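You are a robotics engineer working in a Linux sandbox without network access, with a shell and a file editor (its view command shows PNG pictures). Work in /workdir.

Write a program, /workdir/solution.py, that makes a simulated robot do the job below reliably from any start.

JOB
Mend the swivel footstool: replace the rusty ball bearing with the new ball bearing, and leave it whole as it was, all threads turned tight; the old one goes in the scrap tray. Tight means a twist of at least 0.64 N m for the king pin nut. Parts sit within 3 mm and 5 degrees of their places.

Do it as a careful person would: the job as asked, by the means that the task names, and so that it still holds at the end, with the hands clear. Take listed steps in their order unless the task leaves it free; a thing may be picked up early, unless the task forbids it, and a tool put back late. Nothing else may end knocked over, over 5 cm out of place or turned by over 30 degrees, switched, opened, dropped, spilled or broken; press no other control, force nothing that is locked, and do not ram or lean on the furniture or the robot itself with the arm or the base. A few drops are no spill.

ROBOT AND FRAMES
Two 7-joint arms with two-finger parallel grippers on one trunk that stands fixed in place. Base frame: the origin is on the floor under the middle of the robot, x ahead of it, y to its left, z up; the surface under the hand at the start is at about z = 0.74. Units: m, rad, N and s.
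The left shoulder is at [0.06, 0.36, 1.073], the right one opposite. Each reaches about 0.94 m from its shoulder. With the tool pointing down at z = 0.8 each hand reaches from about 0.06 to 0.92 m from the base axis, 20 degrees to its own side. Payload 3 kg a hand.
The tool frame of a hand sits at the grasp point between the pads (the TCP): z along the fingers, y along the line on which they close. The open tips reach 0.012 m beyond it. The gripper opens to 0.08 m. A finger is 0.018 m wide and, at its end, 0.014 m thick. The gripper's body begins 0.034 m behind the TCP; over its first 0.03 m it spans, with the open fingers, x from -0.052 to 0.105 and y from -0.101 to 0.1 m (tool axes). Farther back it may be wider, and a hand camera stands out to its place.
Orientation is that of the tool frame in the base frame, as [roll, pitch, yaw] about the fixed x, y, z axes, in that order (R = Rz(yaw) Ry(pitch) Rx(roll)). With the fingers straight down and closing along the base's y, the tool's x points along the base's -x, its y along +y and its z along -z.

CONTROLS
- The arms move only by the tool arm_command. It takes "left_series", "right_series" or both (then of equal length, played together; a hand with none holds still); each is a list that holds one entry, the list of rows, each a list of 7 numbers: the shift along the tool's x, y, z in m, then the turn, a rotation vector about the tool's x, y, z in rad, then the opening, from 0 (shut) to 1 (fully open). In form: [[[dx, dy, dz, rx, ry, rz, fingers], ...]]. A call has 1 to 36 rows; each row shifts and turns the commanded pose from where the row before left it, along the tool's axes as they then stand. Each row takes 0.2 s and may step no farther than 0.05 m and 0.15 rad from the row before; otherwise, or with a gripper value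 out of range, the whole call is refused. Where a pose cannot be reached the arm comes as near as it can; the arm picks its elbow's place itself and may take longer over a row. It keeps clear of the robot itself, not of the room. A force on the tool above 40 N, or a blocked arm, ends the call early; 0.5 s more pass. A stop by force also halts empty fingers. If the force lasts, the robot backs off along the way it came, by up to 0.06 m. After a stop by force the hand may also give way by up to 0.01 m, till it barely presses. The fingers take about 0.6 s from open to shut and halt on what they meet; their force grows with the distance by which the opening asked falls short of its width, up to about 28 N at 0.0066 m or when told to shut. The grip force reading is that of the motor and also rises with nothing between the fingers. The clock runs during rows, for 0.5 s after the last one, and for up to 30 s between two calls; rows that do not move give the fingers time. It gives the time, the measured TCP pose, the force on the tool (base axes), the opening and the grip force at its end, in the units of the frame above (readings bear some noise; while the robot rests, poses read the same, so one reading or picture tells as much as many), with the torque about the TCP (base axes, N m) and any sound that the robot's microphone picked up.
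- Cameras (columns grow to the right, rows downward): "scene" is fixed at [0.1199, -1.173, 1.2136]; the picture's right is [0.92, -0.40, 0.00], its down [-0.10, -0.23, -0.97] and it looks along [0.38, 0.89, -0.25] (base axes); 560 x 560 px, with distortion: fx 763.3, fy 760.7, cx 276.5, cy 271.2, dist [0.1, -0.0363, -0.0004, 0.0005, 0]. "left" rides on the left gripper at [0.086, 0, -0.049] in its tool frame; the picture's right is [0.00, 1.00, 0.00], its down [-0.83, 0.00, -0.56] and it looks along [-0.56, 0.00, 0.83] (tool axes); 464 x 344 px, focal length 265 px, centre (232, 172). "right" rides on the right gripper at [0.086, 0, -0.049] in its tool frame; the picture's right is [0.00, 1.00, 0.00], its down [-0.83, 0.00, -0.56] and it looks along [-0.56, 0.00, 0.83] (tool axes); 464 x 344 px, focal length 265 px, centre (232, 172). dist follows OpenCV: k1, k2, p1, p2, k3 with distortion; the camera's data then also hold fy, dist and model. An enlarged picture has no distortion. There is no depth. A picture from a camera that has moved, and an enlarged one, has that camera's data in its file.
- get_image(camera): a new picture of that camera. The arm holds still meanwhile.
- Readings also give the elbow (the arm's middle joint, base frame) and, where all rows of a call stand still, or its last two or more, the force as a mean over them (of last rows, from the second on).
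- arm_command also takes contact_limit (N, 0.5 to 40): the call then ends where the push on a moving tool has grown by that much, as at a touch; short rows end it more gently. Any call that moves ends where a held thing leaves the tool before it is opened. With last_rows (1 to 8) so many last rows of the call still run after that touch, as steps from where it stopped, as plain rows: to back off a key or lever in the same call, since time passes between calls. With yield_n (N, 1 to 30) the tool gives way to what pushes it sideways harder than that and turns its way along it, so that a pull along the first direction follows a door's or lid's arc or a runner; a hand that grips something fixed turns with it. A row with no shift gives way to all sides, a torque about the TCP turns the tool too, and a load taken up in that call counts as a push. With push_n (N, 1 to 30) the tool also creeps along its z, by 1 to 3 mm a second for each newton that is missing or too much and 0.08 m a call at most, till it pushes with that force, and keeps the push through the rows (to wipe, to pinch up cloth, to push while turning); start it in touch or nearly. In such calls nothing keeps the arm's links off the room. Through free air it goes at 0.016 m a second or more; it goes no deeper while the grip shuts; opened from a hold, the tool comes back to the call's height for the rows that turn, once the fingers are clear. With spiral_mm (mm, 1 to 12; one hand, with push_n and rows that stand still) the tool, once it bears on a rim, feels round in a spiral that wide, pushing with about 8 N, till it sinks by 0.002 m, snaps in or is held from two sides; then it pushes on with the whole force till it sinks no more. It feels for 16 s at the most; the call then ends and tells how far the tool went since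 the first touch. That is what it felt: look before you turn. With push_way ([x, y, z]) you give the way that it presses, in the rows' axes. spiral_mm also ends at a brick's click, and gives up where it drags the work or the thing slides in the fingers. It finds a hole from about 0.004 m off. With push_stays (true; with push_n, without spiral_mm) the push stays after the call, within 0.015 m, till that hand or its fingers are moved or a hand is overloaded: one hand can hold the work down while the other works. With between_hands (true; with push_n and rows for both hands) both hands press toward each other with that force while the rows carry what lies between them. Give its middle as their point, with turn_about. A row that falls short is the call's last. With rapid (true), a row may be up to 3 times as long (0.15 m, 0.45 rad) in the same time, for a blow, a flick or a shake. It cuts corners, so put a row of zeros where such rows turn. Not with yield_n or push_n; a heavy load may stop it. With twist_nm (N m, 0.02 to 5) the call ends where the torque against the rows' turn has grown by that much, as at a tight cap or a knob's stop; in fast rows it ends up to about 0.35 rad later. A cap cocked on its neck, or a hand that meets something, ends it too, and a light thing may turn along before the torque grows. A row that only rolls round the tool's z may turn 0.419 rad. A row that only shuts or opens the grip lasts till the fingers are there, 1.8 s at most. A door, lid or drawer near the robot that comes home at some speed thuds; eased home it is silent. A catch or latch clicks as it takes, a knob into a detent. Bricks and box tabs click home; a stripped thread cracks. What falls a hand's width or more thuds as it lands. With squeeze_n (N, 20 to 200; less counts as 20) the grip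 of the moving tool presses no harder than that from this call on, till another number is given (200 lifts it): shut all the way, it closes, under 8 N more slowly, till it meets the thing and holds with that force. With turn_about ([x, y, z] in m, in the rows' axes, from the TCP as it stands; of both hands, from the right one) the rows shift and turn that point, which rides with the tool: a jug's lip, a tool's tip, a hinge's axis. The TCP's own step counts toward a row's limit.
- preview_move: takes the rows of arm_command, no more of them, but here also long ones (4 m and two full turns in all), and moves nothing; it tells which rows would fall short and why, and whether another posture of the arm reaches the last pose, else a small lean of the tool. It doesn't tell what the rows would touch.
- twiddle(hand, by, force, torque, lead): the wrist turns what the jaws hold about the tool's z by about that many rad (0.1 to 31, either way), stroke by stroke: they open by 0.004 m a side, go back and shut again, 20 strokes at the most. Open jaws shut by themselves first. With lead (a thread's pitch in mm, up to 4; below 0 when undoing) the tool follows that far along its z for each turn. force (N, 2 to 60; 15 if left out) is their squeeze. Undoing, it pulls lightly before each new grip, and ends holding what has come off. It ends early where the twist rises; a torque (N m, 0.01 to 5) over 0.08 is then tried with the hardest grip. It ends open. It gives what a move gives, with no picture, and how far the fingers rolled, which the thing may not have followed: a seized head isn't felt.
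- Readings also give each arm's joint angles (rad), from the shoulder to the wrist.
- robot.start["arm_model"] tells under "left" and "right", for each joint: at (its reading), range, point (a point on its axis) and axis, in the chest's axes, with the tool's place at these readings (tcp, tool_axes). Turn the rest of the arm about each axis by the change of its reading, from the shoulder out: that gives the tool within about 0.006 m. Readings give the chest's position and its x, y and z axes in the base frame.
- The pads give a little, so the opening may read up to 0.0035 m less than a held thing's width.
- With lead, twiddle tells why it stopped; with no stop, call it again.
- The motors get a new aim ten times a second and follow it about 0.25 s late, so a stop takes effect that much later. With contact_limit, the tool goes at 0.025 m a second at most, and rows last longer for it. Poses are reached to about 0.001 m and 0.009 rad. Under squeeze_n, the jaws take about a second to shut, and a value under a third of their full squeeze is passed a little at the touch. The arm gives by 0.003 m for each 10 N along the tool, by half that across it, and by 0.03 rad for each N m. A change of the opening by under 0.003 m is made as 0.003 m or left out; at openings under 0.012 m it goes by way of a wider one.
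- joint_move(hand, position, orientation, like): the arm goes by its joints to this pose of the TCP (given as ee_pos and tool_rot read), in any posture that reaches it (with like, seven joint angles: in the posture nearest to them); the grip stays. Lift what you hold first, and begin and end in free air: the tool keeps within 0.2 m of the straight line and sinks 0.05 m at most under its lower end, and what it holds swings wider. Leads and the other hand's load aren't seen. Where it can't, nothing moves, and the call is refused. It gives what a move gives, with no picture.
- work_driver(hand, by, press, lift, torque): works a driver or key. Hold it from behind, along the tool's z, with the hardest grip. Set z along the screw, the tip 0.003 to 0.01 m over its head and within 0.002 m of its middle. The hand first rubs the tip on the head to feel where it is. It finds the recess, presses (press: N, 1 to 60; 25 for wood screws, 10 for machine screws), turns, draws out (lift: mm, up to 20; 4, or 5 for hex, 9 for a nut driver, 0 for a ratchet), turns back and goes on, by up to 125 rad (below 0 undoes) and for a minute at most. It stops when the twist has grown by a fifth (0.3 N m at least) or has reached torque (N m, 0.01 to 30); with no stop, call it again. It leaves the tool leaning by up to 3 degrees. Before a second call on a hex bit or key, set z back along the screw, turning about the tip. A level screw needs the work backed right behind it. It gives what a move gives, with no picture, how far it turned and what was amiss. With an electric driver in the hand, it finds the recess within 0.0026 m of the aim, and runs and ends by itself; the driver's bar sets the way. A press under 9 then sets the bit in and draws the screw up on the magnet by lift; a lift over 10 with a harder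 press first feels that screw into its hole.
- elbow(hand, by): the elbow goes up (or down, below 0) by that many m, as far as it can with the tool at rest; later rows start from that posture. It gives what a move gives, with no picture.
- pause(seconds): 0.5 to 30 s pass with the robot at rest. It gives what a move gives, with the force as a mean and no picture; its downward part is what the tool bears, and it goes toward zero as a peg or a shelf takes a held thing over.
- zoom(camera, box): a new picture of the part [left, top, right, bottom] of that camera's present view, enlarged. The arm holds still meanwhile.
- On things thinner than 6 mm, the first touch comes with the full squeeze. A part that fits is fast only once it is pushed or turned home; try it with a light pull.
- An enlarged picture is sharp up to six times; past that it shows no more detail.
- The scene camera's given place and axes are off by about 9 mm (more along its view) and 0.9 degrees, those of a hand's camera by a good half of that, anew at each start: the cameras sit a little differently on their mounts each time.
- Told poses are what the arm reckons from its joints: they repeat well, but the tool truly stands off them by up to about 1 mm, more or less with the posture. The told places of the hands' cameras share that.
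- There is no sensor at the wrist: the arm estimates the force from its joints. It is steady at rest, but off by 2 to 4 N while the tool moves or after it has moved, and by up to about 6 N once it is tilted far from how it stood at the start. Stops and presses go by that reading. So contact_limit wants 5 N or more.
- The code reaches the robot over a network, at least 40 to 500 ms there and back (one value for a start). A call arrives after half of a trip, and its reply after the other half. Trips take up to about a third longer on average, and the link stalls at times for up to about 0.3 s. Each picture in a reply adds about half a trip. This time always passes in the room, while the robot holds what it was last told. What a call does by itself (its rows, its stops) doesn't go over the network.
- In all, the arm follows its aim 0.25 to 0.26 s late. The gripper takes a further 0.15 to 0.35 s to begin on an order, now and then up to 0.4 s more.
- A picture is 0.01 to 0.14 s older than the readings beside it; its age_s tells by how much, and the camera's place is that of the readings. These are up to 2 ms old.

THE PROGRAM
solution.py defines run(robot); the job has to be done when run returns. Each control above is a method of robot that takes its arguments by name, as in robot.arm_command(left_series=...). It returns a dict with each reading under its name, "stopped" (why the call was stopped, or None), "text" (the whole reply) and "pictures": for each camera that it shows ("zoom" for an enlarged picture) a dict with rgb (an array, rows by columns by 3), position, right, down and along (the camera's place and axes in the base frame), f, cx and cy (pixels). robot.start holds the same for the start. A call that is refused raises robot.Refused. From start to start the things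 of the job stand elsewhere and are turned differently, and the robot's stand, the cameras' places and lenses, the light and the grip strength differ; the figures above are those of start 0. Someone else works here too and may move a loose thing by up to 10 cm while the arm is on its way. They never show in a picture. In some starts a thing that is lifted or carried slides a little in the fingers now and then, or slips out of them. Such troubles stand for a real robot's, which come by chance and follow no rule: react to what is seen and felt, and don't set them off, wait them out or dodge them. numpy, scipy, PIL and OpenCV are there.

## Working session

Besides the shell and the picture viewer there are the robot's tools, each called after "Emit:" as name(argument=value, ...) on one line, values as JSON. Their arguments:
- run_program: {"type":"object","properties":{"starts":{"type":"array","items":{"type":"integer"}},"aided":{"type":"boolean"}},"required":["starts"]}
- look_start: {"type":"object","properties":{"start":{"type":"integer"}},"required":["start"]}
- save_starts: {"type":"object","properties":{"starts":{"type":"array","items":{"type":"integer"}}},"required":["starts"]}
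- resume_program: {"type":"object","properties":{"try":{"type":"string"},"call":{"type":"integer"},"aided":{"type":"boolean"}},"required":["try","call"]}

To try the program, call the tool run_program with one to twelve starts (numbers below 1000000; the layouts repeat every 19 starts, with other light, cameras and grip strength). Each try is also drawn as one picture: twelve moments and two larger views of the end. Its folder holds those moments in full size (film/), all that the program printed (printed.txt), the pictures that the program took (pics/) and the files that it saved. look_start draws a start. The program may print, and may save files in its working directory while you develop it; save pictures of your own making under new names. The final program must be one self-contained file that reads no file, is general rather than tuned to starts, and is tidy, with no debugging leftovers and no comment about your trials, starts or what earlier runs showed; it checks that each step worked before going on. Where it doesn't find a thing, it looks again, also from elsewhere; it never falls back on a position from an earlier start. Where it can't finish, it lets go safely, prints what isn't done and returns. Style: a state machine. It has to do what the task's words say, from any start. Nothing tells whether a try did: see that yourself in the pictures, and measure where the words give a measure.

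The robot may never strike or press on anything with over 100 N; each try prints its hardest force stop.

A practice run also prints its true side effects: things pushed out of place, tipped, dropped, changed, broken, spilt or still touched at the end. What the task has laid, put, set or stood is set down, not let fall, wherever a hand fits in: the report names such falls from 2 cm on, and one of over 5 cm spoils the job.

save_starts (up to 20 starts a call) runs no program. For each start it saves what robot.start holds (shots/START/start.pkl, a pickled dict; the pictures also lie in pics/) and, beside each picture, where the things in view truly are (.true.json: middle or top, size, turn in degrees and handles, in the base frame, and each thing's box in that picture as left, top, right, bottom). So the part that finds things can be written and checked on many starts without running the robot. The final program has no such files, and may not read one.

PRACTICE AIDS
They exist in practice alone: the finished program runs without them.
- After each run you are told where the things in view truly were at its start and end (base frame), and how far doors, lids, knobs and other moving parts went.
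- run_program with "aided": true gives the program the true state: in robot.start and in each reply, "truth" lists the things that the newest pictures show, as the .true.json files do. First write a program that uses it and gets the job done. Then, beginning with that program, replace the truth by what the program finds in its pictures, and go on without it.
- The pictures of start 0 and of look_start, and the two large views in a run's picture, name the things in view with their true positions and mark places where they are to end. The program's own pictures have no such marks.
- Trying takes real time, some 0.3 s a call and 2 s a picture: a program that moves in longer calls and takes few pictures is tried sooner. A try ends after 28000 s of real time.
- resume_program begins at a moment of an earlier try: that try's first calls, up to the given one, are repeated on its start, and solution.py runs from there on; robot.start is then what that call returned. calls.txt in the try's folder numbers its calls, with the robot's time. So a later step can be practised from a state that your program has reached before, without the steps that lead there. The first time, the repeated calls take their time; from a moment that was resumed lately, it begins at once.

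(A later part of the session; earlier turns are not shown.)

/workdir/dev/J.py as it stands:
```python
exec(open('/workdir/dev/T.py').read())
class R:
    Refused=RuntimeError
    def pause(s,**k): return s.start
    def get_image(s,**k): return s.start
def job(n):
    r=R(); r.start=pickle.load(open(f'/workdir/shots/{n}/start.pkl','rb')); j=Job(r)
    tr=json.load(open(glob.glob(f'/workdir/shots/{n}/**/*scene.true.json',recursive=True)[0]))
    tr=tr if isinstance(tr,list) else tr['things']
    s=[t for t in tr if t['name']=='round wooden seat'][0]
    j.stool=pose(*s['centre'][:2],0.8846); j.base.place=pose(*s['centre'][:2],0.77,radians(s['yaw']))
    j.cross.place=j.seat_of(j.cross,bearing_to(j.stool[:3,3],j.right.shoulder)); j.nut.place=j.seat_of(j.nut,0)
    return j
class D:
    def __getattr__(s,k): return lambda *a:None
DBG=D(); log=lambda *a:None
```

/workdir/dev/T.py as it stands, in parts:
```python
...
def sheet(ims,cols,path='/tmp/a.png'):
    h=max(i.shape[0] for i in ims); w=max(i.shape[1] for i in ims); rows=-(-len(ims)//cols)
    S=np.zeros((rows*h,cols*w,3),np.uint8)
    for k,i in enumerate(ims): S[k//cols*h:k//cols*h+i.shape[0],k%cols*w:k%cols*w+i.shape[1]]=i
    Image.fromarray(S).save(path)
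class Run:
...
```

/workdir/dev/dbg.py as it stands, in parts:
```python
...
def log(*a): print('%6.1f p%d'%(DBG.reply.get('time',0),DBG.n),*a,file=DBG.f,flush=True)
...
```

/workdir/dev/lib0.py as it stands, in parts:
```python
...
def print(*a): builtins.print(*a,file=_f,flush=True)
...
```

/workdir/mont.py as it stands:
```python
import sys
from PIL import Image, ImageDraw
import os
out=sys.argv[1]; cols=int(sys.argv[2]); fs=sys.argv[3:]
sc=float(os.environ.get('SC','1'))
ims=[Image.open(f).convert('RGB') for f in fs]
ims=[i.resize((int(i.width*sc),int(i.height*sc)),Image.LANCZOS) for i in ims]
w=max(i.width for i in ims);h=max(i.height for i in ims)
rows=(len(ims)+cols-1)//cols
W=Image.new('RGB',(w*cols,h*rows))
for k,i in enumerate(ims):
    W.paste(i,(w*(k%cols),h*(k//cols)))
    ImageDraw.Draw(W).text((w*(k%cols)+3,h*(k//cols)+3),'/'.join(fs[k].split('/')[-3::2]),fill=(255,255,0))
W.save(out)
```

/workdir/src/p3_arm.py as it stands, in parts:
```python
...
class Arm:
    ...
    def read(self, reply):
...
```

Emit:
run_program(starts=[54,2,18,0,8,27,5,29,14,34,23,7], aided=true)

```text
start 54: the program ran to its end; ended at 992 s after 380 calls; force stops 0; side effects: none; picture: runs/038_start54/film.png
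truly, at the start (base frame, m): footstool base middle [0.634, 0.318, 0.812], turned -50.0 degrees; new ball bearing middle [0.701, 0.044, 0.745], turned -82.0 degrees; seat cross middle [0.634, 0.318, 0.871], turned -50.0 degrees; round wooden seat middle [0.634, 0.318, 0.886], turned -50.0 degrees; king pin nut middle [0.634, 0.318, 0.88], turned -50.0 degrees; swivel scrap top [0.707, -0.099, 0.744], turned -91.0 degrees; spanner middle [0.551, -0.016, 0.745], turned -60.0 degrees; scrap tray middle [0.707, -0.099, 0.752], turned -91.0 degrees; leaflet middle [0.89, -0.139, 0.873], turned -88.0 degrees
truly, at the end (base frame, m): footstool base middle [0.633, 0.318, 0.812], turned -49.0 degrees; new ball bearing middle [0.701, 0.044, 0.745], turned -82.0 degrees; bearing ring middle [0.632, 0.319, 0.862], turned -46.0 degrees; seat cross middle [0.632, 0.318, 0.871], turned -33.0 degrees; round wooden seat middle [0.386, 0.59, 0.763], turned 35.0 degrees; king pin nut middle [0.633, 0.318, 0.88], turned -45.0 degrees; swivel scrap top [0.707, -0.099, 0.744], turned -91.0 degrees; spanner middle [0.634, 0.549, 0.745], turned -160.0 degrees
Trying again, since the spanner slipped out of the fingers.
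Trying again, since the fingers missed the spanner.
Trying again, since the spanner slipped out of the fingers.

start 2: the program ran to its end; ended at 821 s after 266 calls; force stops 0; side effects: none; picture: runs/038_start2/film.png
truly, at the start (base frame, m): footstool base middle [0.785, 0.167, 0.812], turned -19.0 degrees; new ball bearing middle [0.701, -0.126, 0.745], turned -69.0 degrees; seat cross middle [0.785, 0.167, 0.871], turned -19.0 degrees; round wooden seat middle [0.785, 0.167, 0.886], turned -19.0 degrees; swivel scrap top [0.677, -0.242, 0.744], turned -90.0 degrees; scrap tray middle [0.677, -0.242, 0.752], turned -90.0 degrees; spanner middle [0.556, -0.2, 0.745], turned -75.0 degrees; leaflet middle [0.897, -0.273, 0.873], turned -91.0 degrees
truly, at the end (base frame, m): footstool base middle [0.785, 0.167, 0.812], turned -19.0 degrees; new ball bearing middle [0.701, -0.126, 0.745], turned -69.0 degrees; bearing ring middle [0.785, 0.167, 0.862], turned -26.0 degrees; seat cross middle [0.785, 0.166, 0.871], turned -53.0 degrees; round wooden seat middle [0.534, 0.47, 0.763], turned 13.0 degrees; king pin nut middle [0.785, 0.167, 0.88], turned -19.0 degrees; swivel scrap top [0.677, -0.242, 0.744], turned -90.0 degrees
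Trying again, since the spanner slipped out of the fingers.
Leaving a step undone, since the spanner is nowhere to be seen.
Not done: the rusty bearing is not in the tray; the new bearing is not in the stool; the nut is not tightened; the spanner is not back in its place; the seat is not back on.

start 18: the program ran to its end; ended at 866 s after 274 calls; force stops 0; side effects: none; picture: runs/038_start18/film.png
truly, at the start (base frame, m): footstool base middle [0.799, 0.236, 0.812], turned -6.0 degrees; new ball bearing middle [0.75, -0.055, 0.745], turned -107.0 degrees; seat cross middle [0.799, 0.236, 0.871], turned -6.0 degrees; round wooden seat middle [0.799, 0.236, 0.886], turned -6.0 degrees; king pin nut middle [0.799, 0.236, 0.88], turned -6.0 degrees; swivel scrap top [0.756, -0.232, 0.744], turned -105.0 degrees; spanner middle [0.618, -0.192, 0.745], turned -83.0 degrees
truly, at the end (base frame, m): footstool base middle [0.799, 0.236, 0.812], turned -6.0 degrees; new ball bearing middle [0.75, -0.055, 0.745], turned -107.0 degrees; bearing ring middle [0.799, 0.237, 0.862], turned 5.0 degrees; seat cross middle [0.799, 0.236, 0.871], turned 39.0 degrees; round wooden seat middle [0.551, 0.531, 0.763], turned 18.0 degrees; king pin nut middle [0.799, 0.236, 0.88], turned -6.0 degrees; rusty ball bearing middle [0.799, 0.236, 0.853], turned 0.0 degrees; swivel scrap top [0.756, -0.232, 0.744], turned -105.0 degrees
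Trying again, since the spanner slipped out of the fingers.
Leaving a step undone, since the spanner is nowhere to be seen.
Not done: the rusty bearing is not in the tray; the new bearing is not in the stool; the nut is not tightened; the spanner is not back in its place; the seat is not back on.

start 0: the program ran to its end; ended at 1712 s after 767 calls; force stops 0; side effects: none; picture: runs/038_start0/film.png
truly, at the start (base frame, m): footstool base middle [0.582, 0.161, 0.812], turned -78.0 degrees; new ball bearing middle [0.629, -0.108, 0.745], turned -116.0 degrees; bearing ring middle [0.582, 0.161, 0.862], turned -78.0 degrees; seat cross middle [0.582, 0.161, 0.871], turned -78.0 degrees; round wooden seat middle [0.582, 0.161, 0.886], turned -78.0 degrees; rusty ball bearing middle [0.582, 0.161, 0.853], turned -78.0 degrees; swivel scrap top [0.64, -0.254, 0.744], turned -83.0 degrees; spanner middle [0.495, -0.21, 0.745], turned -111.0 degrees; scrap tray middle [0.64, -0.254, 0.752], turned -83.0 degrees; leaflet middle [0.823, -0.259, 0.873], turned -89.0 degrees
truly, at the end (base frame, m): footstool base middle [0.582, 0.161, 0.812], turned -78.0 degrees; new ball bearing middle [0.629, -0.108, 0.745], turned -116.0 degrees; bearing ring middle [0.582, 0.161, 0.862], turned -70.0 degrees; seat cross middle [0.582, 0.161, 0.871], turned -46.0 degrees; round wooden seat middle [0.385, 0.47, 0.763], turned 18.0 degrees; king pin nut middle [0.582, 0.161, 0.88], turned -78.0 degrees; rusty ball bearing middle [0.582, 0.161, 0.853], turned -75.0 degrees; swivel scrap top [0.64, -0.254, 0.744], turned -83.0 degrees
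Trying again, since the spanner slipped out of the fingers.
Trying again, since the fingers missed the spanner.
Trying again, since the spanner slipped out of the fingers.
Trying again, since the fingers missed the spanner.
Trying again, since the fingers missed the spanner.
Trying again, since the fingers missed the spanner.
Leaving a step undone, since it does not come right.
Not done: the rusty bearing is not in the tray; the new bearing is not in the stool; the nut is not tightened; the spanner is not back in its place; the seat is not back on.

start 8: the program ran to its end; ended at 674 s after 338 calls; force stops 0; side effects: swivel spanner is still touched; picture: runs/038_start8/film.png
truly, at the start (base frame, m): footstool base middle [0.589, 0.23, 0.812], turned -43.0 degrees; new ball bearing middle [0.599, -0.097, 0.745], turned -106.0 degrees; seat cross middle [0.589, 0.23, 0.871], turned -43.0 degrees; round wooden seat middle [0.589, 0.23, 0.886], turned -43.0 degrees; king pin nut middle [0.589, 0.23, 0.88], turned -43.0 degrees; swivel scrap top [0.645, -0.206, 0.744], turned -90.0 degrees; spanner middle [0.507, -0.103, 0.745], turned -81.0 degrees
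truly, at the end (base frame, m): footstool base middle [0.589, 0.23, 0.812], turned -43.0 degrees; new ball bearing middle [0.599, -0.097, 0.745], turned -106.0 degrees; bearing ring middle [0.588, 0.231, 0.862], turned -41.0 degrees; seat cross middle [0.589, 0.23, 0.871], turned -42.0 degrees; round wooden seat middle [0.356, 0.544, 0.763], turned 32.0 degrees; king pin nut middle [0.589, 0.23, 0.88], turned 11.0 degrees; rusty ball bearing middle [0.589, 0.231, 0.853], turned -42.0 degrees; swivel scrap top [0.645, -0.206, 0.744], turned -90.0 degrees; spanner middle [0.585, 0.345, 0.912], turned -91.0 degrees; scrap tray middle [0.645, -0.206, 0.752], turned -90.0 degrees
Trying again, since the spanner slipped out of the fingers.
Trying again, since the spanner slipped out of the fingers.
Trying again, since the fingers missed the spanner.

start 27: the program ran to its end; ended at 338 s after 222 calls; force stops 0; side effects: none; picture: runs/038_start27/film.png
truly, at the start (base frame, m): footstool base middle [0.589, 0.23, 0.812], turned -43.0 degrees; new ball bearing middle [0.599, -0.097, 0.745], turned -106.0 degrees; seat cross middle [0.589, 0.23, 0.871], turned -43.0 degrees; round wooden seat middle [0.589, 0.23, 0.886], turned -43.0 degrees; swivel scrap top [0.645, -0.206, 0.744], turned -90.0 degrees; spanner middle [0.507, -0.103, 0.745], turned -81.0 degrees; scrap tray middle [0.645, -0.206, 0.752], turned -90.0 degrees; leaflet middle [0.834, -0.204, 0.873], turned -85.0 degrees
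truly, at the end (base frame, m): footstool base middle [0.588, 0.23, 0.812], turned -43.0 degrees; new ball bearing middle [0.599, -0.097, 0.745], turned -106.0 degrees; bearing ring middle [0.588, 0.229, 0.862], turned -43.0 degrees; seat cross middle [0.588, 0.229, 0.871], turned -44.0 degrees; round wooden seat middle [0.356, 0.545, 0.763], turned 32.0 degrees; king pin nut middle [0.588, 0.23, 0.88], turned -43.0 degrees; swivel scrap top [0.645, -0.206, 0.744], turned -90.0 degrees; spanner middle [0.709, 0.268, 0.758], turned -147.0 degrees
Trying again, since the spanner slipped out of the fingers.
Trying again, since the spanner is not where it was.
Trying again, since the spanner slipped out of the fingers.

start 5: the program ran to its end; ended at 846 s after 269 calls; force stops 0; side effects: none; picture: runs/038_start5/film.png
truly, at the start (base frame, m): footstool base middle [0.77, 0.299, 0.812], turned -82.0 degrees; new ball bearing middle [0.767, -0.019, 0.745], turned -123.0 degrees; bearing ring middle [0.77, 0.299, 0.862], turned -82.0 degrees; seat cross middle [0.77, 0.299, 0.871], turned -82.0 degrees; round wooden seat middle [0.77, 0.299, 0.886], turned -82.0 degrees; rusty ball bearing middle [0.77, 0.299, 0.853], turned -82.0 degrees; swivel scrap top [0.769, -0.163, 0.744], turned -115.0 degrees; spanner middle [0.618, -0.084, 0.745], turned -79.0 degrees
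truly, at the end (base frame, m): footstool base middle [0.765, 0.304, 0.812], turned -78.0 degrees; new ball bearing middle [0.767, -0.019, 0.745], turned -123.0 degrees; bearing ring middle [0.765, 0.304, 0.862], turned -68.0 degrees; seat cross middle [0.766, 0.304, 0.871], turned -43.0 degrees; round wooden seat middle [0.521, 0.59, 0.763], turned 26.0 degrees; king pin nut middle [0.765, 0.304, 0.88], turned -74.0 degrees; rusty ball bearing middle [0.765, 0.304, 0.853], turned -73.0 degrees; swivel scrap top [0.769, -0.163, 0.744], turned -115.0 degrees
Trying again, since the spanner slipped out of the fingers.
Leaving a step undone, since the spanner is nowhere to be seen.
Not done: the rusty bearing is not in the tray; the new bearing is not in the stool; the nut is not tightened; the spanner is not back in its place; the seat is not back on.

start 29: the program ran to its end; ended at 878 s after 277 calls; force stops 0; side effects: none; picture: runs/038_start29/film.png
truly, at the start (base frame, m): footstool base middle [0.641, 0.352, 0.812], turned -121.0 degrees; new ball bearing middle [0.699, 0.08, 0.745], turned -105.0 degrees; seat cross middle [0.641, 0.352, 0.871], turned -121.0 degrees; round wooden seat middle [0.641, 0.352, 0.886], turned -121.0 degrees; king pin nut middle [0.641, 0.352, 0.88], turned -121.0 degrees; swivel scrap top [0.755, -0.107, 0.744], turned -104.0 degrees; spanner middle [0.579, 0.014, 0.745], turned -117.0 degrees; scrap tray middle [0.755, -0.107, 0.752], turned -104.0 degrees
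truly, at the end (base frame, m): footstool base middle [0.64, 0.351, 0.812], turned -120.0 degrees; new ball bearing middle [0.699, 0.08, 0.745], turned -105.0 degrees; bearing ring middle [0.64, 0.352, 0.862], turned -122.0 degrees; seat cross middle [0.64, 0.352, 0.871], turned -129.0 degrees; round wooden seat middle [0.416, 0.605, 0.763], turned -145.0 degrees; king pin nut middle [0.64, 0.351, 0.88], turned -114.0 degrees; swivel scrap top [0.755, -0.107, 0.744], turned -104.0 degrees; spanner middle [0.646, 0.43, 0.823], turned -101.0 degrees
Trying again, since the spanner slipped out of the fingers.
Trying again, since the fingers missed the spanner.
Trying again, since the spanner is not where it was.
Leaving a step undone, since the spanner is nowhere to be seen.
Not done: the rusty bearing is not in the tray; the new bearing is not in the stool; the nut is not tightened; the spanner is not back in its place; the seat is not back on.

start 14: the program ran to its end; ended at 543 s after 313 calls; force stops 0; side effects: none; picture: runs/038_start14/film.png
truly, at the start (base frame, m): footstool base middle [0.684, 0.153, 0.812], turned -62.0 degrees; new ball bearing middle [0.613, -0.14, 0.745], turned -52.0 degrees; seat cross middle [0.684, 0.153, 0.871], turned -62.0 degrees; round wooden seat middle [0.684, 0.153, 0.886], turned -62.0 degrees; swivel scrap top [0.692, -0.266, 0.744], turned -106.0 degrees; scrap tray middle [0.692, -0.266, 0.752], turned -106.0 degrees; spanner middle [0.528, -0.183, 0.745], turned -88.0 degrees; leaflet middle [0.896, -0.272, 0.873], turned -82.0 degrees
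truly, at the end (base frame, m): footstool base middle [0.685, 0.153, 0.812], turned -62.0 degrees; new ball bearing middle [0.613, -0.14, 0.745], turned -52.0 degrees; bearing ring middle [0.685, 0.153, 0.862], turned -59.0 degrees; seat cross middle [0.684, 0.154, 0.871], turned -51.0 degrees; round wooden seat middle [0.43, 0.454, 0.763], turned 14.0 degrees; king pin nut middle [0.685, 0.153, 0.88], turned -42.0 degrees; swivel scrap top [0.692, -0.266, 0.744], turned -106.0 degrees; spanner middle [0.646, 0.361, 0.745], turned 31.0 degrees
Trying again, since the spanner slipped out of the fingers.
Trying again, since the spanner slipped out of the fingers.
Trying again, since the spanner slipped out of the fingers.

start 34: the program ran to its end; ended at 886 s after 256 calls; force stops 0; side effects: none; picture: runs/038_start34/film.png
truly, at the start (base frame, m): footstool base middle [0.797, 0.282, 0.812], turned 12.0 degrees; new ball bearing middle [0.764, 0.039, 0.745], turned -112.0 degrees; seat cross middle [0.797, 0.282, 0.871], turned 12.0 degrees; round wooden seat middle [0.797, 0.282, 0.886], turned 12.0 degrees; swivel scrap top [0.74, -0.116, 0.744], turned -108.0 degrees; spanner middle [0.626, -0.05, 0.745], turned -94.0 degrees
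truly, at the end (base frame, m): footstool base middle [0.797, 0.282, 0.812], turned 12.0 degrees; new ball bearing middle [0.764, 0.039, 0.745], turned -112.0 degrees; bearing ring middle [0.797, 0.282, 0.862], turned 20.0 degrees; seat cross middle [0.797, 0.282, 0.871], turned 40.0 degrees; round wooden seat middle [0.55, 0.575, 0.763], turned 23.0 degrees; king pin nut middle [0.797, 0.282, 0.88], turned 12.0 degrees; swivel scrap top [0.74, -0.116, 0.744], turned -108.0 degrees
Trying again, since the spanner slipped out of the fingers.
Leaving a step undone, since the spanner is nowhere to be seen.
Not done: the rusty bearing is not in the tray; the new bearing is not in the stool; the nut is not tightened; the spanner is not back in its place; the seat is not back on.

start 23: the program ran to its end; ended at 364 s after 170 calls; force stops 0; side effects: none; picture: runs/038_start23/film.png
truly, at the start (base frame, m): footstool base middle [0.677, 0.19, 0.812], turned -85.0 degrees; new ball bearing middle [0.762, -0.062, 0.745], turned -79.0 degrees; bearing ring middle [0.677, 0.19, 0.862], turned -85.0 degrees; seat cross middle [0.677, 0.19, 0.871], turned -85.0 degrees; round wooden seat middle [0.677, 0.19, 0.886], turned -85.0 degrees; king pin nut middle [0.677, 0.19, 0.88], turned -85.0 degrees; rusty ball bearing middle [0.677, 0.19, 0.853], turned -85.0 degrees; swivel scrap top [0.794, -0.293, 0.744], turned -103.0 degrees; spanner middle [0.609, -0.216, 0.745], turned -56.0 degrees
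truly, at the end (base frame, m): footstool base middle [0.677, 0.19, 0.812], turned -85.0 degrees; new ball bearing middle [0.762, -0.062, 0.745], turned -79.0 degrees; bearing ring middle [0.677, 0.19, 0.862], turned -74.0 degrees; seat cross middle [0.677, 0.19, 0.871], turned -49.0 degrees; round wooden seat middle [0.446, 0.484, 0.763], turned 18.0 degrees; king pin nut middle [0.677, 0.19, 0.88], turned -85.0 degrees; rusty ball bearing middle [0.677, 0.19, 0.853], turned -80.0 degrees; swivel scrap top [0.794, -0.293, 0.744], turned -103.0 degrees
Trying again, since the spanner slipped out of the fingers.
Leaving a step undone, since the spanner is out of reach.
Not done: the rusty bearing is not in the tray; the new bearing is not in the stool; the nut is not tightened; the spanner is not back in its place; the seat is not back on.

start 7: the program ran to its end; ended at 646 s after 324 calls; force stops 0; side effects: none; picture: runs/038_start7/film.png
truly, at the start (base frame, m): footstool base middle [0.585, 0.172, 0.812], turned -20.0 degrees; new ball bearing middle [0.69, -0.076, 0.745], turned -119.0 degrees; seat cross middle [0.585, 0.172, 0.871], turned -20.0 degrees; round wooden seat middle [0.585, 0.172, 0.886], turned -20.0 degrees; swivel scrap top [0.692, -0.275, 0.744], turned -99.0 degrees; spanner middle [0.578, -0.211, 0.745], turned -86.0 degrees; scrap tray middle [0.692, -0.275, 0.752], turned -99.0 degrees
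truly, at the end (base frame, m): footstool base middle [0.592, 0.186, 0.812], turned -13.0 degrees; new ball bearing middle [0.69, -0.076, 0.745], turned -119.0 degrees; bearing ring middle [0.591, 0.186, 0.862], turned -19.0 degrees; seat cross middle [0.591, 0.186, 0.871], turned -39.0 degrees; round wooden seat middle [0.385, 0.47, 0.763], turned 18.0 degrees; king pin nut middle [0.592, 0.186, 0.88], turned -13.0 degrees; swivel scrap top [0.692, -0.275, 0.744], turned -99.0 degrees; spanner middle [0.619, 0.433, 0.745], turned -142.0 degrees
Trying again, since the spanner slipped out of the fingers.
Trying again, since the spanner slipped out of the fingers.
Trying again, since the spanner slipped out of the fingers.
Trying again, since the spanner slipped out of the fingers.
Trying again, since the spanner slipped out of the fingers.
```

```bash
cd /workdir && for s in 2 18 5 34 29 23; do echo == $s; grep -E "INDUCED|SETBACK|STUCK|drag|edgewise|sight .* spanner" runs/038_start$s/log.txt | awk '/INDUCED/{f=1} f' | cut -c1-190 | head -9; done
```

```text
== 2
 238.5 p48 INDUCED DROP spanner (832.1 242.8 891.9|55.2° t1.9) (788.0 173.7 883.7|-124.8° t0.6) stool (786.8 167.8 885.2|-20.0° t0.0)
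 243.0 p48 SETBACK the spanner slipped out of the fingers 
 251.5 p50 sight left spanner (705.9 197.8 725.0|164.8° t2.3) q0.30 off [ 3.6 -0.2 -6.7] TRUE(822 248 817 -134.0° tilt 43)
 251.5 p51 sight left spanner (893.2 145.0 708.5|-89.6° t18.0) q0.27 off [ 3.8 -1.2 -5. ] TRUE(822 248 817 -134.0° tilt 43)
 251.5 p52 sight left spanner (917.7 147.9 677.8|33.4° t14.2) q0.36 off [ 5.9  0.4 -8. ] TRUE(822 248 817 -134.0° tilt 43)
 251.5 p53 sight left spanner (557.2 457.8 763.4|163.3° t25.4) q0.29 off [ 1.   0.3 -0.6] TRUE(822 248 817 -134.0° tilt 43)
 282.2 p55 sight left spanner (703.4 189.0 726.8|157.6° t0.8) q0.32 off [ 4.4 -3.1 -8.2] TRUE(822 248 817 -134.0° tilt 43)
 282.2 p56 sight left spanner (573.2 364.3 755.0|4.4° t43.7) q0.35 off [ 1.9  1.  -0.2] TRUE(822 248 817 -134.0° tilt 43)
 282.2 p57 sight left spanner (546.1 488.8 710.0|-166.7° t8.7) q0.30 off [ -1.4   7.  -11.5] TRUE(822 248 817 -134.0° tilt 43)
== 18
 266.4 p49 INDUCED DROP spanner (822.6 313.9 891.1|70.8° t1.6) (798.4 236.0 883.3|-109.5° t0.7) stool (798.2 234.5 884.2|-5.8° t0.0)
 272.7 p49 SETBACK the spanner slipped out of the fingers 
 292.7 p51 sight left spanner (887.4 225.7 740.9|-64.5° t31.7) q0.30 off [-2.5 -0.   5.2] TRUE(828 311 825 -120.0° tilt 85)
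 292.7 p52 sight left spanner (680.2 243.6 770.7|172.6° t28.8) q0.36 off [-6.3  0.8 18.7] TRUE(828 311 825 -120.0° tilt 85)
 324.3 p54 sight left spanner (603.8 504.3 766.2|25.2° t38.3) q0.26 off [-1.  -0.3 -0.5] TRUE(828 311 825 -120.0° tilt 85)
 324.3 p55 sight left spanner (605.0 427.7 765.9|-10.8° t53.9) q0.31 off [1.5 4.2 3.6] TRUE(828 311 825 -120.0° tilt 85)
 324.3 p56 sight left spanner (890.7 238.8 773.6|23.2° t39.7) q0.00 off [-10.4  11.1  23.3] TRUE(828 311 825 -120.0° tilt 85)
 357.5 p58 sight left spanner (885.9 180.9 760.1|-80.5° t1.1) q0.54 off [ 0.8 -2.4  1.4] TRUE(828 311 825 -120.0° tilt 85)
 357.5 p59 sight left spanner (634.9 505.4 779.1|18.2° t41.9) q0.26 off [ 0.8 -2.6  7. ] TRUE(828 311 825 -120.0° tilt 85)
== 5
 268.3 p50 INDUCED DROP spanner (798.3 379.5 893.7|69.1° t1.8) (771.5 301.6 884.8|-111.9° t1.1) stool (769.7 299.2 884.7|-81.7° t0.0)
 274.5 p50 SETBACK the spanner slipped out of the fingers 
 293.1 p52 sight left spanner (642.7 274.6 793.6|-173.1° t32.1) q0.37 off [-1.7  0.5 10.6] TRUE(784 369 824 -127.0° tilt 49)
 322.6 p54 sight left spanner (587.2 503.4 723.9|14.0° t1.1) q0.29 off [-3.7 -2.2 -0.6] TRUE(784 369 824 -127.0° tilt 49)
 322.6 p55 sight left spanner (507.3 560.2 763.3|35.8° t45.2) q0.39 off [ 2.3 -5.5 10.7] TRUE(784 369 824 -127.0° tilt 49)
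 322.6 p56 sight left spanner (563.6 478.7 774.6|-6.5° t46.2) q0.26 off [-6.2  2.2  2.7] TRUE(784 369 824 -127.0° tilt 49)
 322.6 p57 sight left spanner (547.1 604.1 732.8|-155.4° t72.7) q0.29 off [-0.1  1.8 -2.6] TRUE(784 369 824 -127.0° tilt 49)
 358.5 p59 sight left spanner (609.2 638.0 772.3|19.2° t1.9) q0.20 off [ 6.  -2.7  8.7] TRUE(784 369 824 -127.0° tilt 49)
 358.5 p60 sight left spanner (616.9 585.6 772.2|28.4° t36.8) q0.26 off [ 5.1 -1.6  5.8] TRUE(784 369 824 -127.0° tilt 49)
== 34
 275.3 p48 INDUCED DROP spanner (795.6 376.8 893.1|86.8° t2.1) (793.9 294.9 884.6|-94.1° t0.7) stool (797.3 281.4 885.0|12.9° t0.0)
 280.7 p48 SETBACK the spanner slipped out of the fingers 
 290.6 p50 sight left spanner (718.2 256.3 720.8|-173.9° t0.7) q0.28 off [  6.3   1.1 -11.2] TRUE(800 367 822 -93.0° tilt 47)
 290.6 p51 sight left spanner (820.5 163.1 762.4|94.0° t18.0) q0.31 off [-6.8  4.3 12.4] TRUE(800 367 822 -93.0° tilt 47)
 290.6 p52 sight left spanner (754.9 47.8 764.4|53.8° t19.0) q0.30 off [ 1.2 -2.7 -4.5] TRUE(800 367 822 -93.0° tilt 47)
 322.5 p54 sight left spanner (893.3 270.9 783.7|-56.4° t1.9) q0.51 off [-5.4  1.5  7.7] TRUE(800 367 822 -93.0° tilt 47)
 322.5 p55 sight left spanner (533.2 565.3 730.6|1.5° t1.6) q0.31 off [ 0.1 -2.3  3.5] TRUE(800 367 822 -93.0° tilt 47)
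 322.5 p56 sight left spanner (484.0 514.5 755.8|-162.1° t1.6) q0.23 off [ 4.9  2.1 -1.8] TRUE(800 367 822 -93.0° tilt 47)
 322.5 p57 sight left spanner (897.2 275.8 771.5|-55.7° t56.2) q0.57 off [ 3.5 -0.7 -3.8] TRUE(800 367 822 -93.0° tilt 47)
== 29
 222.4 p47 INDUCED DROP spanner (644.3 435.8 893.5|86.4° t2.2) (642.4 353.7 884.6|-93.9° t0.8) stool (641.0 352.1 884.7|-121.2° t0.0)
 227.9 p47 SETBACK the spanner slipped out of the fingers 
 247.9 p49 sight left spanner (634.4 372.0 895.8|-100.5° t40.8) q0.66 off [ 0.1  0.1 -0.7] TRUE(645 430 823 -101.0° tilt 48)
 284.0 p51 sight left spanner (633.1 370.6 909.4|-103.2° t45.7) q0.70 off [-1.3 -1.4 13.6] TRUE(645 430 823 -101.0° tilt 48)
 298.1 p51 SETBACK the fingers missed the spanner 
 310.5 p53 sight left spanner (635.2 392.9 909.5|-100.8° t56.7) q0.64 off [ 2.1 22.3  0.1] TRUE(646 430 823 -101.0° tilt 48)
 324.5 p55 sight left spanner (630.5 381.5 907.3|-97.2° t53.7) q0.48 off [ -4.7 -11.4  -2.1] TRUE(646 430 823 -101.0° tilt 48)
 324.5 p55 SETBACK the spanner is not where it was 
 329.9 p57 sight left spanner (595.7 292.7 769.5|-118.2° t60.4) q0.39 off [-3.3 -4.4  0.7] TRUE(646 430 823 -101.0° tilt 48)
== 23
```

```bash
cd /workdir && cat pic.py dev/T.py dev/fp.py
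```

```text
import sys,glob,subprocess,os
d=glob.glob('runs/'+sys.argv[1]+'*')[0]
fs=sorted([f for f in glob.glob(d+'/pics/*.png') if '/000_' not in f],key=lambda f:int(os.path.basename(f).split('_')[0]))
cols=int(sys.argv[2]); sel=[]
for a in sys.argv[3:]:
    if '-' in a: x,y=map(int,a.split('-')); sel+=list(range(x,y+1))
    else: sel.append(int(a))
print(len(fs),[(n,os.path.basename(fs[n-1])) for n in sel])
subprocess.run(['python3','mont.py','/tmp/a.png',str(cols)]+[fs[n-1] for n in sel])
import sys,glob,json,time,pickle,os
import numpy as np
from PIL import Image
np.set_printoptions(precision=3,suppress=True,linewidth=200)
exec(''.join(open(f).read() for f in sorted(glob.glob('/workdir/src/p[0-9]*.py'))))
def loadpic(path):
    p=json.load(open(path.replace('.png','.json')))
    p={k:(np.array(v) if isinstance(v,list) else v) for k,v in p.items()}
    p['rgb']=np.array(Image.open(path).convert('RGB')); return p
def mkcam(start,hand='left',mount=None):
    s=pickle.load(open(f'/workdir/shots/{start}/start.pkl','rb'))
    H=np.eye(4); H[:3,:3]=Rotation.from_euler('xyz',s[hand+'_tool_rot']).as_matrix()@np.diag([-1,1,-1]); H[:3,3]=s[hand+'_ee_pos']
    c=Camera(s['pictures'][hand],H)
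    if mount is not None: c.mount=np.array(mount)
    return c
def fmt(T): 
    return '(%.1f %.1f %.1f | %.1f° tilt %.1f)'%(*(T[:3,3]*1000),math.degrees(yaw_of(T)),math.degrees(tilt_of(T)))
def overlay(view,o,T,sc=1.5,text=''):
    im=view.image.copy(); im[view.open_sight==0]*=[1,0.7,0.7]
    im=cv2.resize(im.astype(np.uint8),None,fx=sc,fy=sc,interpolation=cv2.INTER_CUBIC)
    for oo,TT in (zip(o,T) if isinstance(o,list) else [(o,T)]):
        for u in view.project(transform(TT,view.facing(oo,TT)[0])):
            if np.abs(u).max()<3000: cv2.circle(im,(int((u[0]*sc-.5)*16),int((u[1]*sc-.5)*16)),16,(0,255,0),-1,cv2.LINE_AA,4)
    cv2.putText(im,text,(3,14),0,0.45,(255,255,0),1,cv2.LINE_AA)
    return im
def rectify(view,T,x0,x1,y0,y1,res,grid=0.01):
    x,y=np.meshgrid(np.arange(x0,x1,res),np.arange(y1,y0,-res))
    im=view.sample(view.project(transform(T,np.dstack([x,y,0*x])))).astype(np.uint8)
    if grid:
        for gx in np.arange(math.ceil(x0/grid),x1/grid):
            for gy in np.arange(math.ceil(y0/grid),y1/grid):
                cv2.circle(im,(int(round((gx*grid-x0)/res)),int(round((y1-gy*grid)/res))),1,(255,0,255) if gx and gy else (0,255,0),-1)
    return im
def sheet(ims,cols,path='/tmp/a.png'):
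    h=max(i.shape[0] for i in ims); w=max(i.shape[1] for i in ims); rows=-(-len(ims)//cols)
    S=np.zeros((rows*h,cols*w,3),np.uint8)
    for k,i in enumerate(ims): S[k//cols*h:k//cols*h+i.shape[0],k%cols*w:k%cols*w+i.shape[1]]=i
    Image.fromarray(S).save(path)
class Run:
    def __init__(s,name):
        s.d=name if os.path.isdir(name) else glob.glob(f'/workdir/runs/{name}*')[0]
        s.meta=pickle.load(open(glob.glob(s.d+'/**/meta.pkl',recursive=True)[0],'rb'))
        fs=[f for f in sorted(glob.glob(s.d+'/pics/*.png'),key=lambda f:int(os.path.basename(f).split('_')[0])) if not os.path.basename(f).startswith('000_')]
        s.fs=fs[-len(s.meta):]
    def view(s,n,mount=None):
        m=s.meta[n-1]; p=loadpic(s.fs[n-1]); assert np.abs(p['position']-m['position']).max()<1e-3,(n,s.fs[n-1])
        c=Camera.__new__(Camera); c.on_hand=m['on_hand']; c.mount=m['mount'] if mount is None else mount; c.focal=264.6; c.centre=np.array([232.,172]); c.size=np.array([464,344]); c.expected_mount=c.mount; c.mount_spread=np.array([0.001]*3+[0.004]*3)
        c.table_tints=m.get('tints',[])
        return View(p,c,m.get('hand',camera_pose(p)@inverse(c.on_hand)),m['width'])
    def true(s,name,n=None):
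        for m in (s.meta if n is None else [s.meta[n-1]]):
            for t in m['truth']:
                if name in t['name'] and 'centre' in t: return pose(*t['centre'],radians(t['yaw']))
def pics(run,ns,cols=4,sc=0.8):
    r=Run(run); ims=[]
    for n in ns:
        im=cv2.resize(np.array(Image.open(r.fs[n-1]).convert('RGB')),None,fx=sc,fy=sc,interpolation=cv2.INTER_AREA); cv2.putText(im,str(n),(3,16),0,0.55,(255,255,0),1,cv2.LINE_AA); ims.append(im)
    sheet(ims,cols)
exec(open('/workdir/dev/J.py').read())
class FA:
    def __init__(s,v): s.v=v; s.camera=v.camera
    def look(s,*a): return s.v
def cosine(v,thing,place):
    mid=transform(place,thing.shape.points.mean(0)); e=v.pose()[:3,3]-mid
    return e@place[:3,2]/np.linalg.norm(e)
def cands(run,n,name,flip=False,top=4):
    j=job(1); thing=getattr(j,name); v=run.view(n); arm=FA(v)
    if flip: thing.turn_over()
    tiles,cell=list(j.tiles(arm,thing)),2.5*thing.cell
    flat=thing.flat_rests(cell)
    rests=[raised(rest, ledge) for ledge in LEDGES for rest in flat + thing.tipped_rests(cell) if ledge == TABLE or tilt_of(rest) < radians(20)]
    fits=j.candidates(tiles,thing,rests,ASKEW)[:top]
    for f in fits: print('  p%d'%n,fmt(f.place),'mid',np.round(1000*transform(f.place,thing.shape.points.mean(0))),'q%.2f cos %.2f low %.1f'%(f.quality,cosine(v,thing,f.place),1000*(transform(f.place,thing.shape.points)[:,2].min()-TABLE)),flush=True)
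    return v,thing,fits
if __name__=='__main__':
    r=Run('/workdir/runs/'+sys.argv[1]); ims=[]
    for n in map(int,sys.argv[2:]):
        v,t,fits=cands(r,n,'spanner')
        ims.append(overlay(v,[t.shape]*len(fits[:2]),[f.place for f in fits[:2]],1.3,str(n)))
    sheet(ims,3,'/tmp/%s.png'%sys.argv[1])
```

```bash
cd /workdir && cat > dev/drops.py <<'E'
# first picture after each induced drop
exec(open('/workdir/dev/T.py').read())
import re
ims=[]
for d in sorted(glob.glob('/workdir/runs/%s_*'%sys.argv[1])):
    r=Run(d)
    L=open(d+'/log.txt').read().splitlines()
    for i,l in enumerate(L):
        if 'slipped out' in l and (len(sys.argv)<3 or sys.argv[2] in l):
            n=int(l.split()[1][1:])+1
            if n>len(r.fs): continue
            im=np.array(Image.open(r.fs[n-1]).convert('RGB'))
            tr=[t for t in r.meta[n-1]['truth'] if t['name']=='spanner']
            print(os.path.basename(d),n,[(t['centre'],t['yaw'],t['tilt']) for t in tr])
            im=cv2.resize(im[:280,70:400],None,fx=1.15,fy=1.15,interpolation=cv2.INTER_CUBIC)
            cv2.putText(im,'%s p%d'%(os.path.basename(d)[9:],n),(3,16),0,0.55,(255,255,0),1,cv2.LINE_AA); ims.append(im)
for k in range(0,len(ims),12): sheet(ims[k:k+12],4,'/tmp/d%d.png'%(k//12))
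E
python3 dev/drops.py 038
```

```text
038_start0 47 [([0.446, 0.004, 0.745], 131.0, 1)]
038_start0 53 [([0.444, 0.002, 0.745], 131.0, 1)]
038_start14 48 [([0.582, 0.123, 0.768], -34.0, 14)]
038_start14 62 [([0.68, 0.245, 0.863], -88.0, 14)]
038_start14 75 [([0.738, 0.199, 0.878], -167.0, 0)]
038_start18 50 [([0.828, 0.311, 0.825], -120.0, 85)]
038_start2 49 [([0.822, 0.248, 0.817], -134.0, 43)]
038_start23 48 [([0.809, 0.169, 0.745], -156.0, 1)]
038_start27 50 [([0.582, 0.354, 0.759], -83.0, 7)]
038_start27 65 [([0.709, 0.268, 0.758], -147.0, 172)]
038_start29 48 [([0.645, 0.43, 0.823], -101.0, 48)]
038_start34 49 [([0.8, 0.367, 0.822], -93.0, 47)]
038_start5 51 [([0.784, 0.369, 0.824], -127.0, 49)]
038_start54 58 [([0.637, 0.394, 0.823], -101.0, 48)]
038_start54 123 [([0.713, 0.365, 0.872], -150.0, 6)]
038_start7 44 [([0.585, -0.21, 0.745], -83.0, 1)]
038_start7 56 [([0.711, 0.171, 0.759], 168.0, 10)]
038_start7 60 [([0.843, 0.181, 0.745], 168.0, 179)]
038_start7 71 [([0.689, 0.193, 0.763], -126.0, 170)]
038_start7 90 [([0.766, 0.363, 0.745], -113.0, 1)]
038_start8 44 [([0.443, -0.038, 0.745], -4.0, 1)]
038_start8 59 [([0.581, 0.307, 0.824], -78.0, 48)]
```

View /tmp/d0.png

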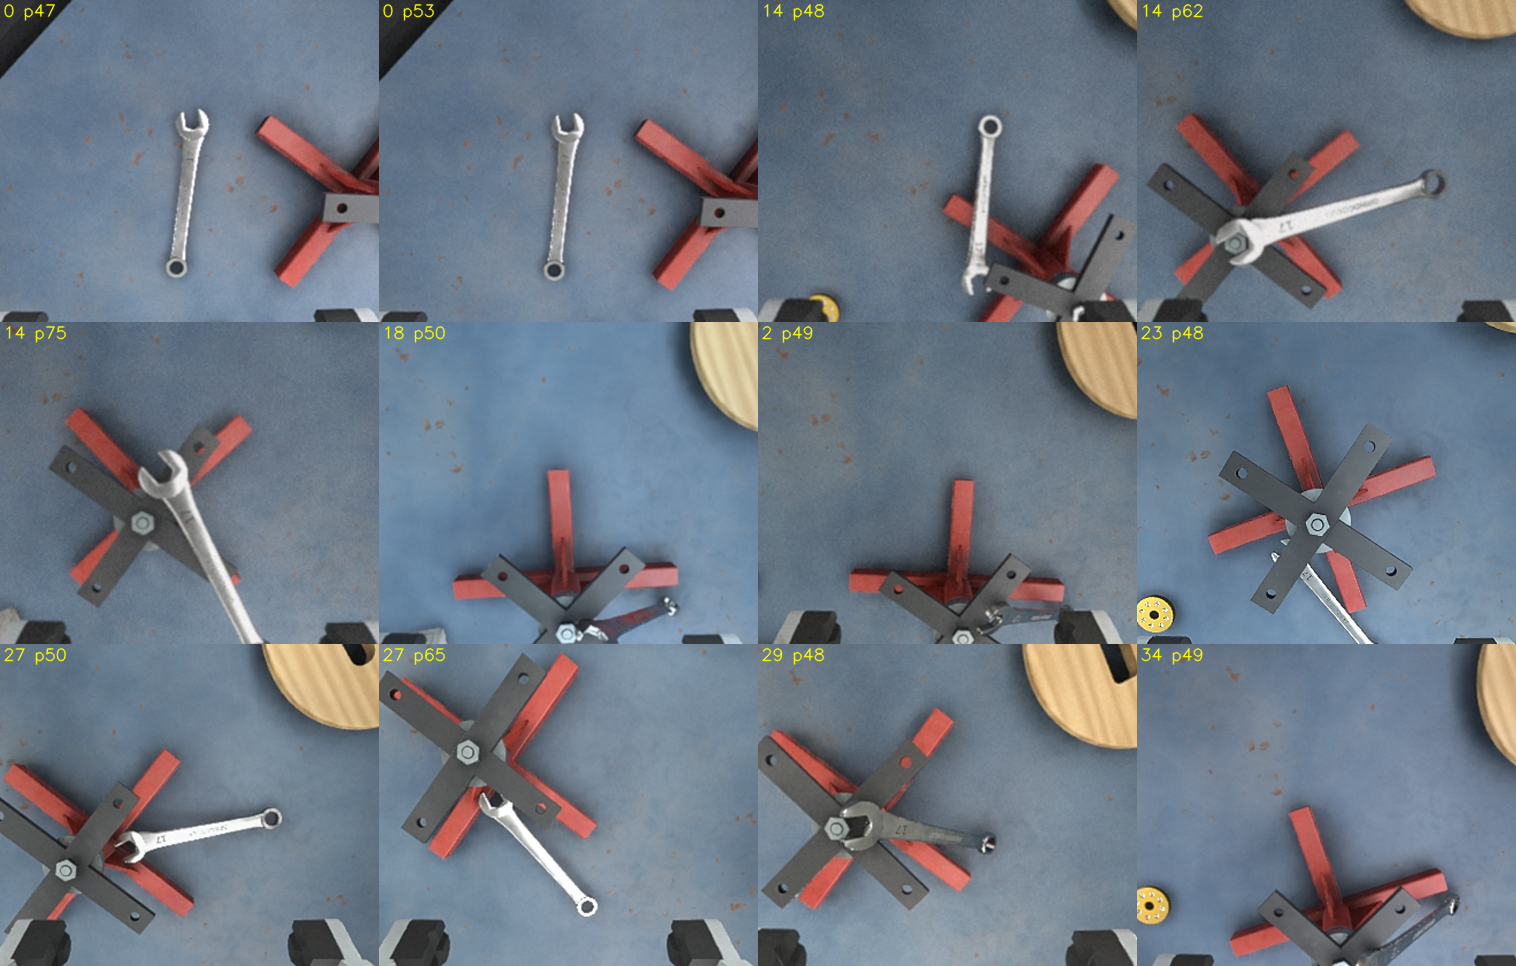

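View /tmp/d1.png

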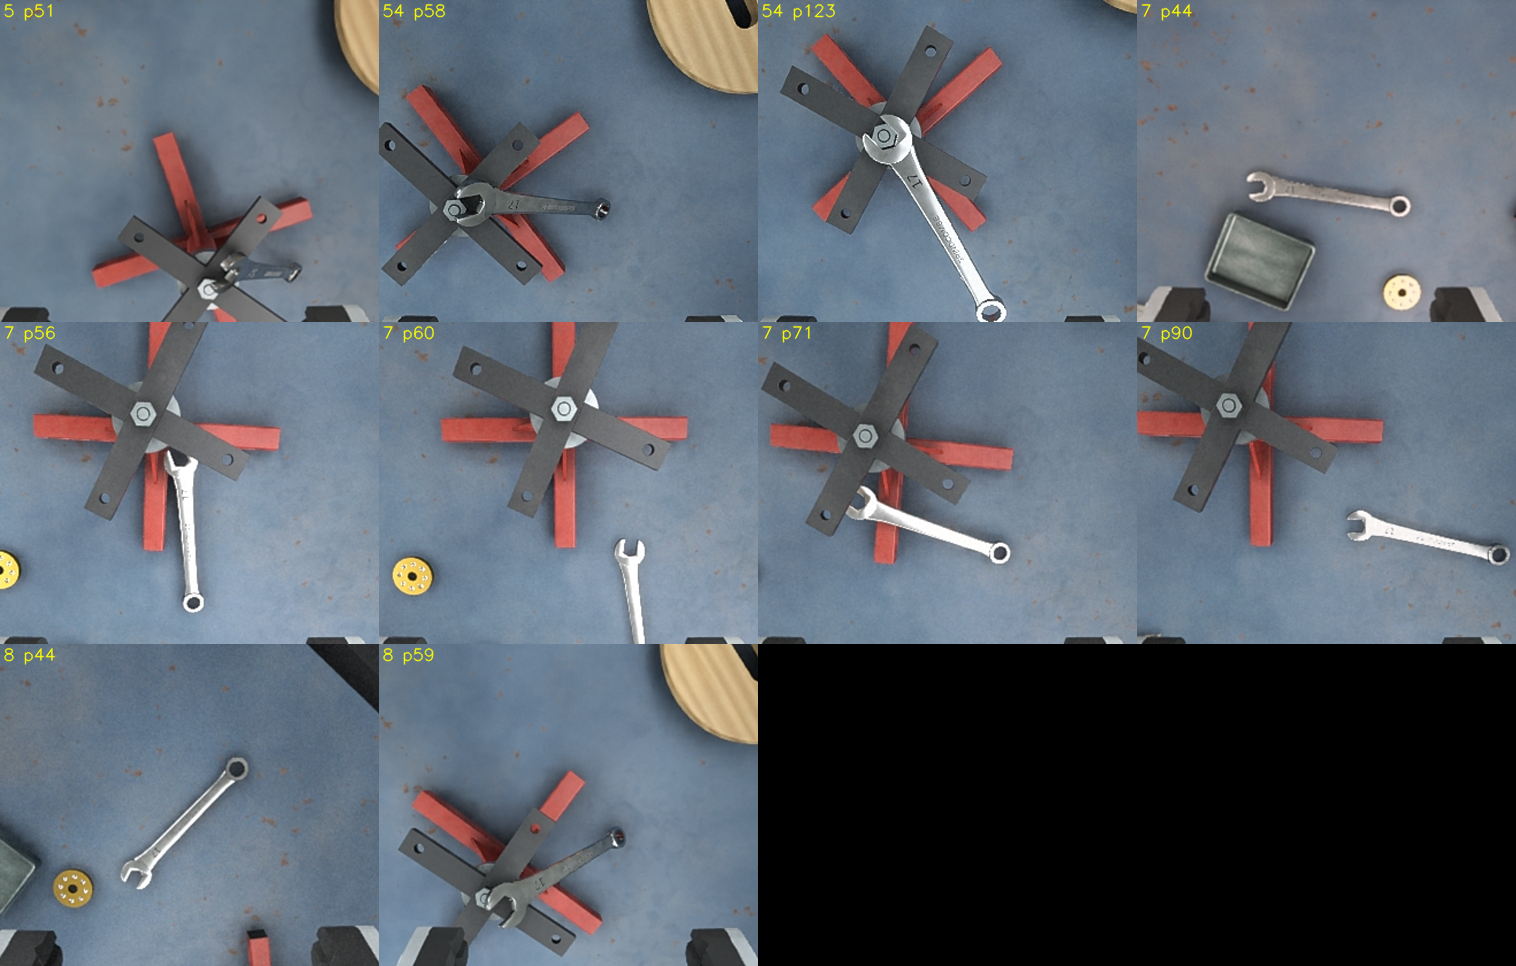

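```bash
cd /workdir && for s in 0; do echo == $s; grep -E "INDUCED|SETBACK|STUCK|drag|edgewise|sight .* spanner|closed|lowered|STATE tidy" runs/038_start$s/log.txt | awk '/INDUCED/{f=1} f' | cut -c1-190 | head -60; done; echo == 23;  awk '$1>180' runs/038_start23/log.txt | cut -c1-190 | tail -22
```

```text
== 0
== 23
 318.4 p54 candidate spanner (786.2 146.8 734.0|-156.8° t1.3) q0.42
 318.4 p55 other way spanner 0.37 against 0.40
 318.4 p55 sight left spanner (789.4 142.4 726.6|-157.3° t2.4) q0.40 off [ 3.2 -4.4 -7.5] TRUE(809 169 745 -156.0° tilt 1)
 318.4 p55 candidate spanner (692.3 127.5 735.9|-84.7° t0.8) q0.34
 318.4 p55 candidate spanner (702.9 710.2 731.3|175.7° t2.3) q0.22
 318.4 p55 candidate spanner (785.2 148.7 737.1|-162.3° t8.7) q0.43
 318.4 p56 other way spanner 0.41 against 0.44
 318.4 p56 sight left spanner (788.3 144.7 731.3|-164.3° t13.2) q0.44 off [ 3.1 -4.  -5.8] TRUE(809 169 745 -156.0° tilt 1)
 318.4 p56 candidate spanner (749.0 204.4 781.8|60.6° t36.4) q0.42
 318.4 p57 sight left spanner (747.0 208.9 788.5|60.2° t35.5) q0.35 off [-2.   4.5  6.7] TRUE(809 169 745 -156.0° tilt 1)
 318.4 p57 candidate spanner (686.7 668.6 776.8|-175.8° t27.2) q0.33
 351.4 p58 candidate spanner (727.0 131.8 747.3|-156.4° t0.6) q0.75
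 351.4 p59 other way spanner 0.55 against 0.83
 351.4 p59 sight left spanner (727.3 131.8 746.8|-156.4° t0.9) q0.83 off [ 0.3 -0.  -0.5] TRUE(809 169 745 -156.0° tilt 1)
 358.0 p60 sight left cross (677.7 190.1 876.0|-48.5° t0.2) q0.93 off [1.  0.5 0.3] TRUE(677 190 871 -49.0° tilt 0)
 358.0 p60 STATE tidy call 167 real 526 rss 128
 358.0 p60 STATE loosen_nut call 167 real 526 rss 128
 359.8 p61 sight left cross (677.6 190.3 876.0|-48.6° t0.2) q0.90 off [0.9 0.6 0.3] TRUE(677 190 871 -49.0° tilt 0)
 359.8 p61 STUCK the spanner is out of reach
 359.8 p61 STATE finish call 169 real 529 rss 128
 363.6 p61 FINISH ['the rusty bearing is not in the tray', 'the new bearing is not in the stool', 'the nut is not tightened', 'the spanner is not back in its place', 'the seat is not back on
 363.6 p61 END real 533
```

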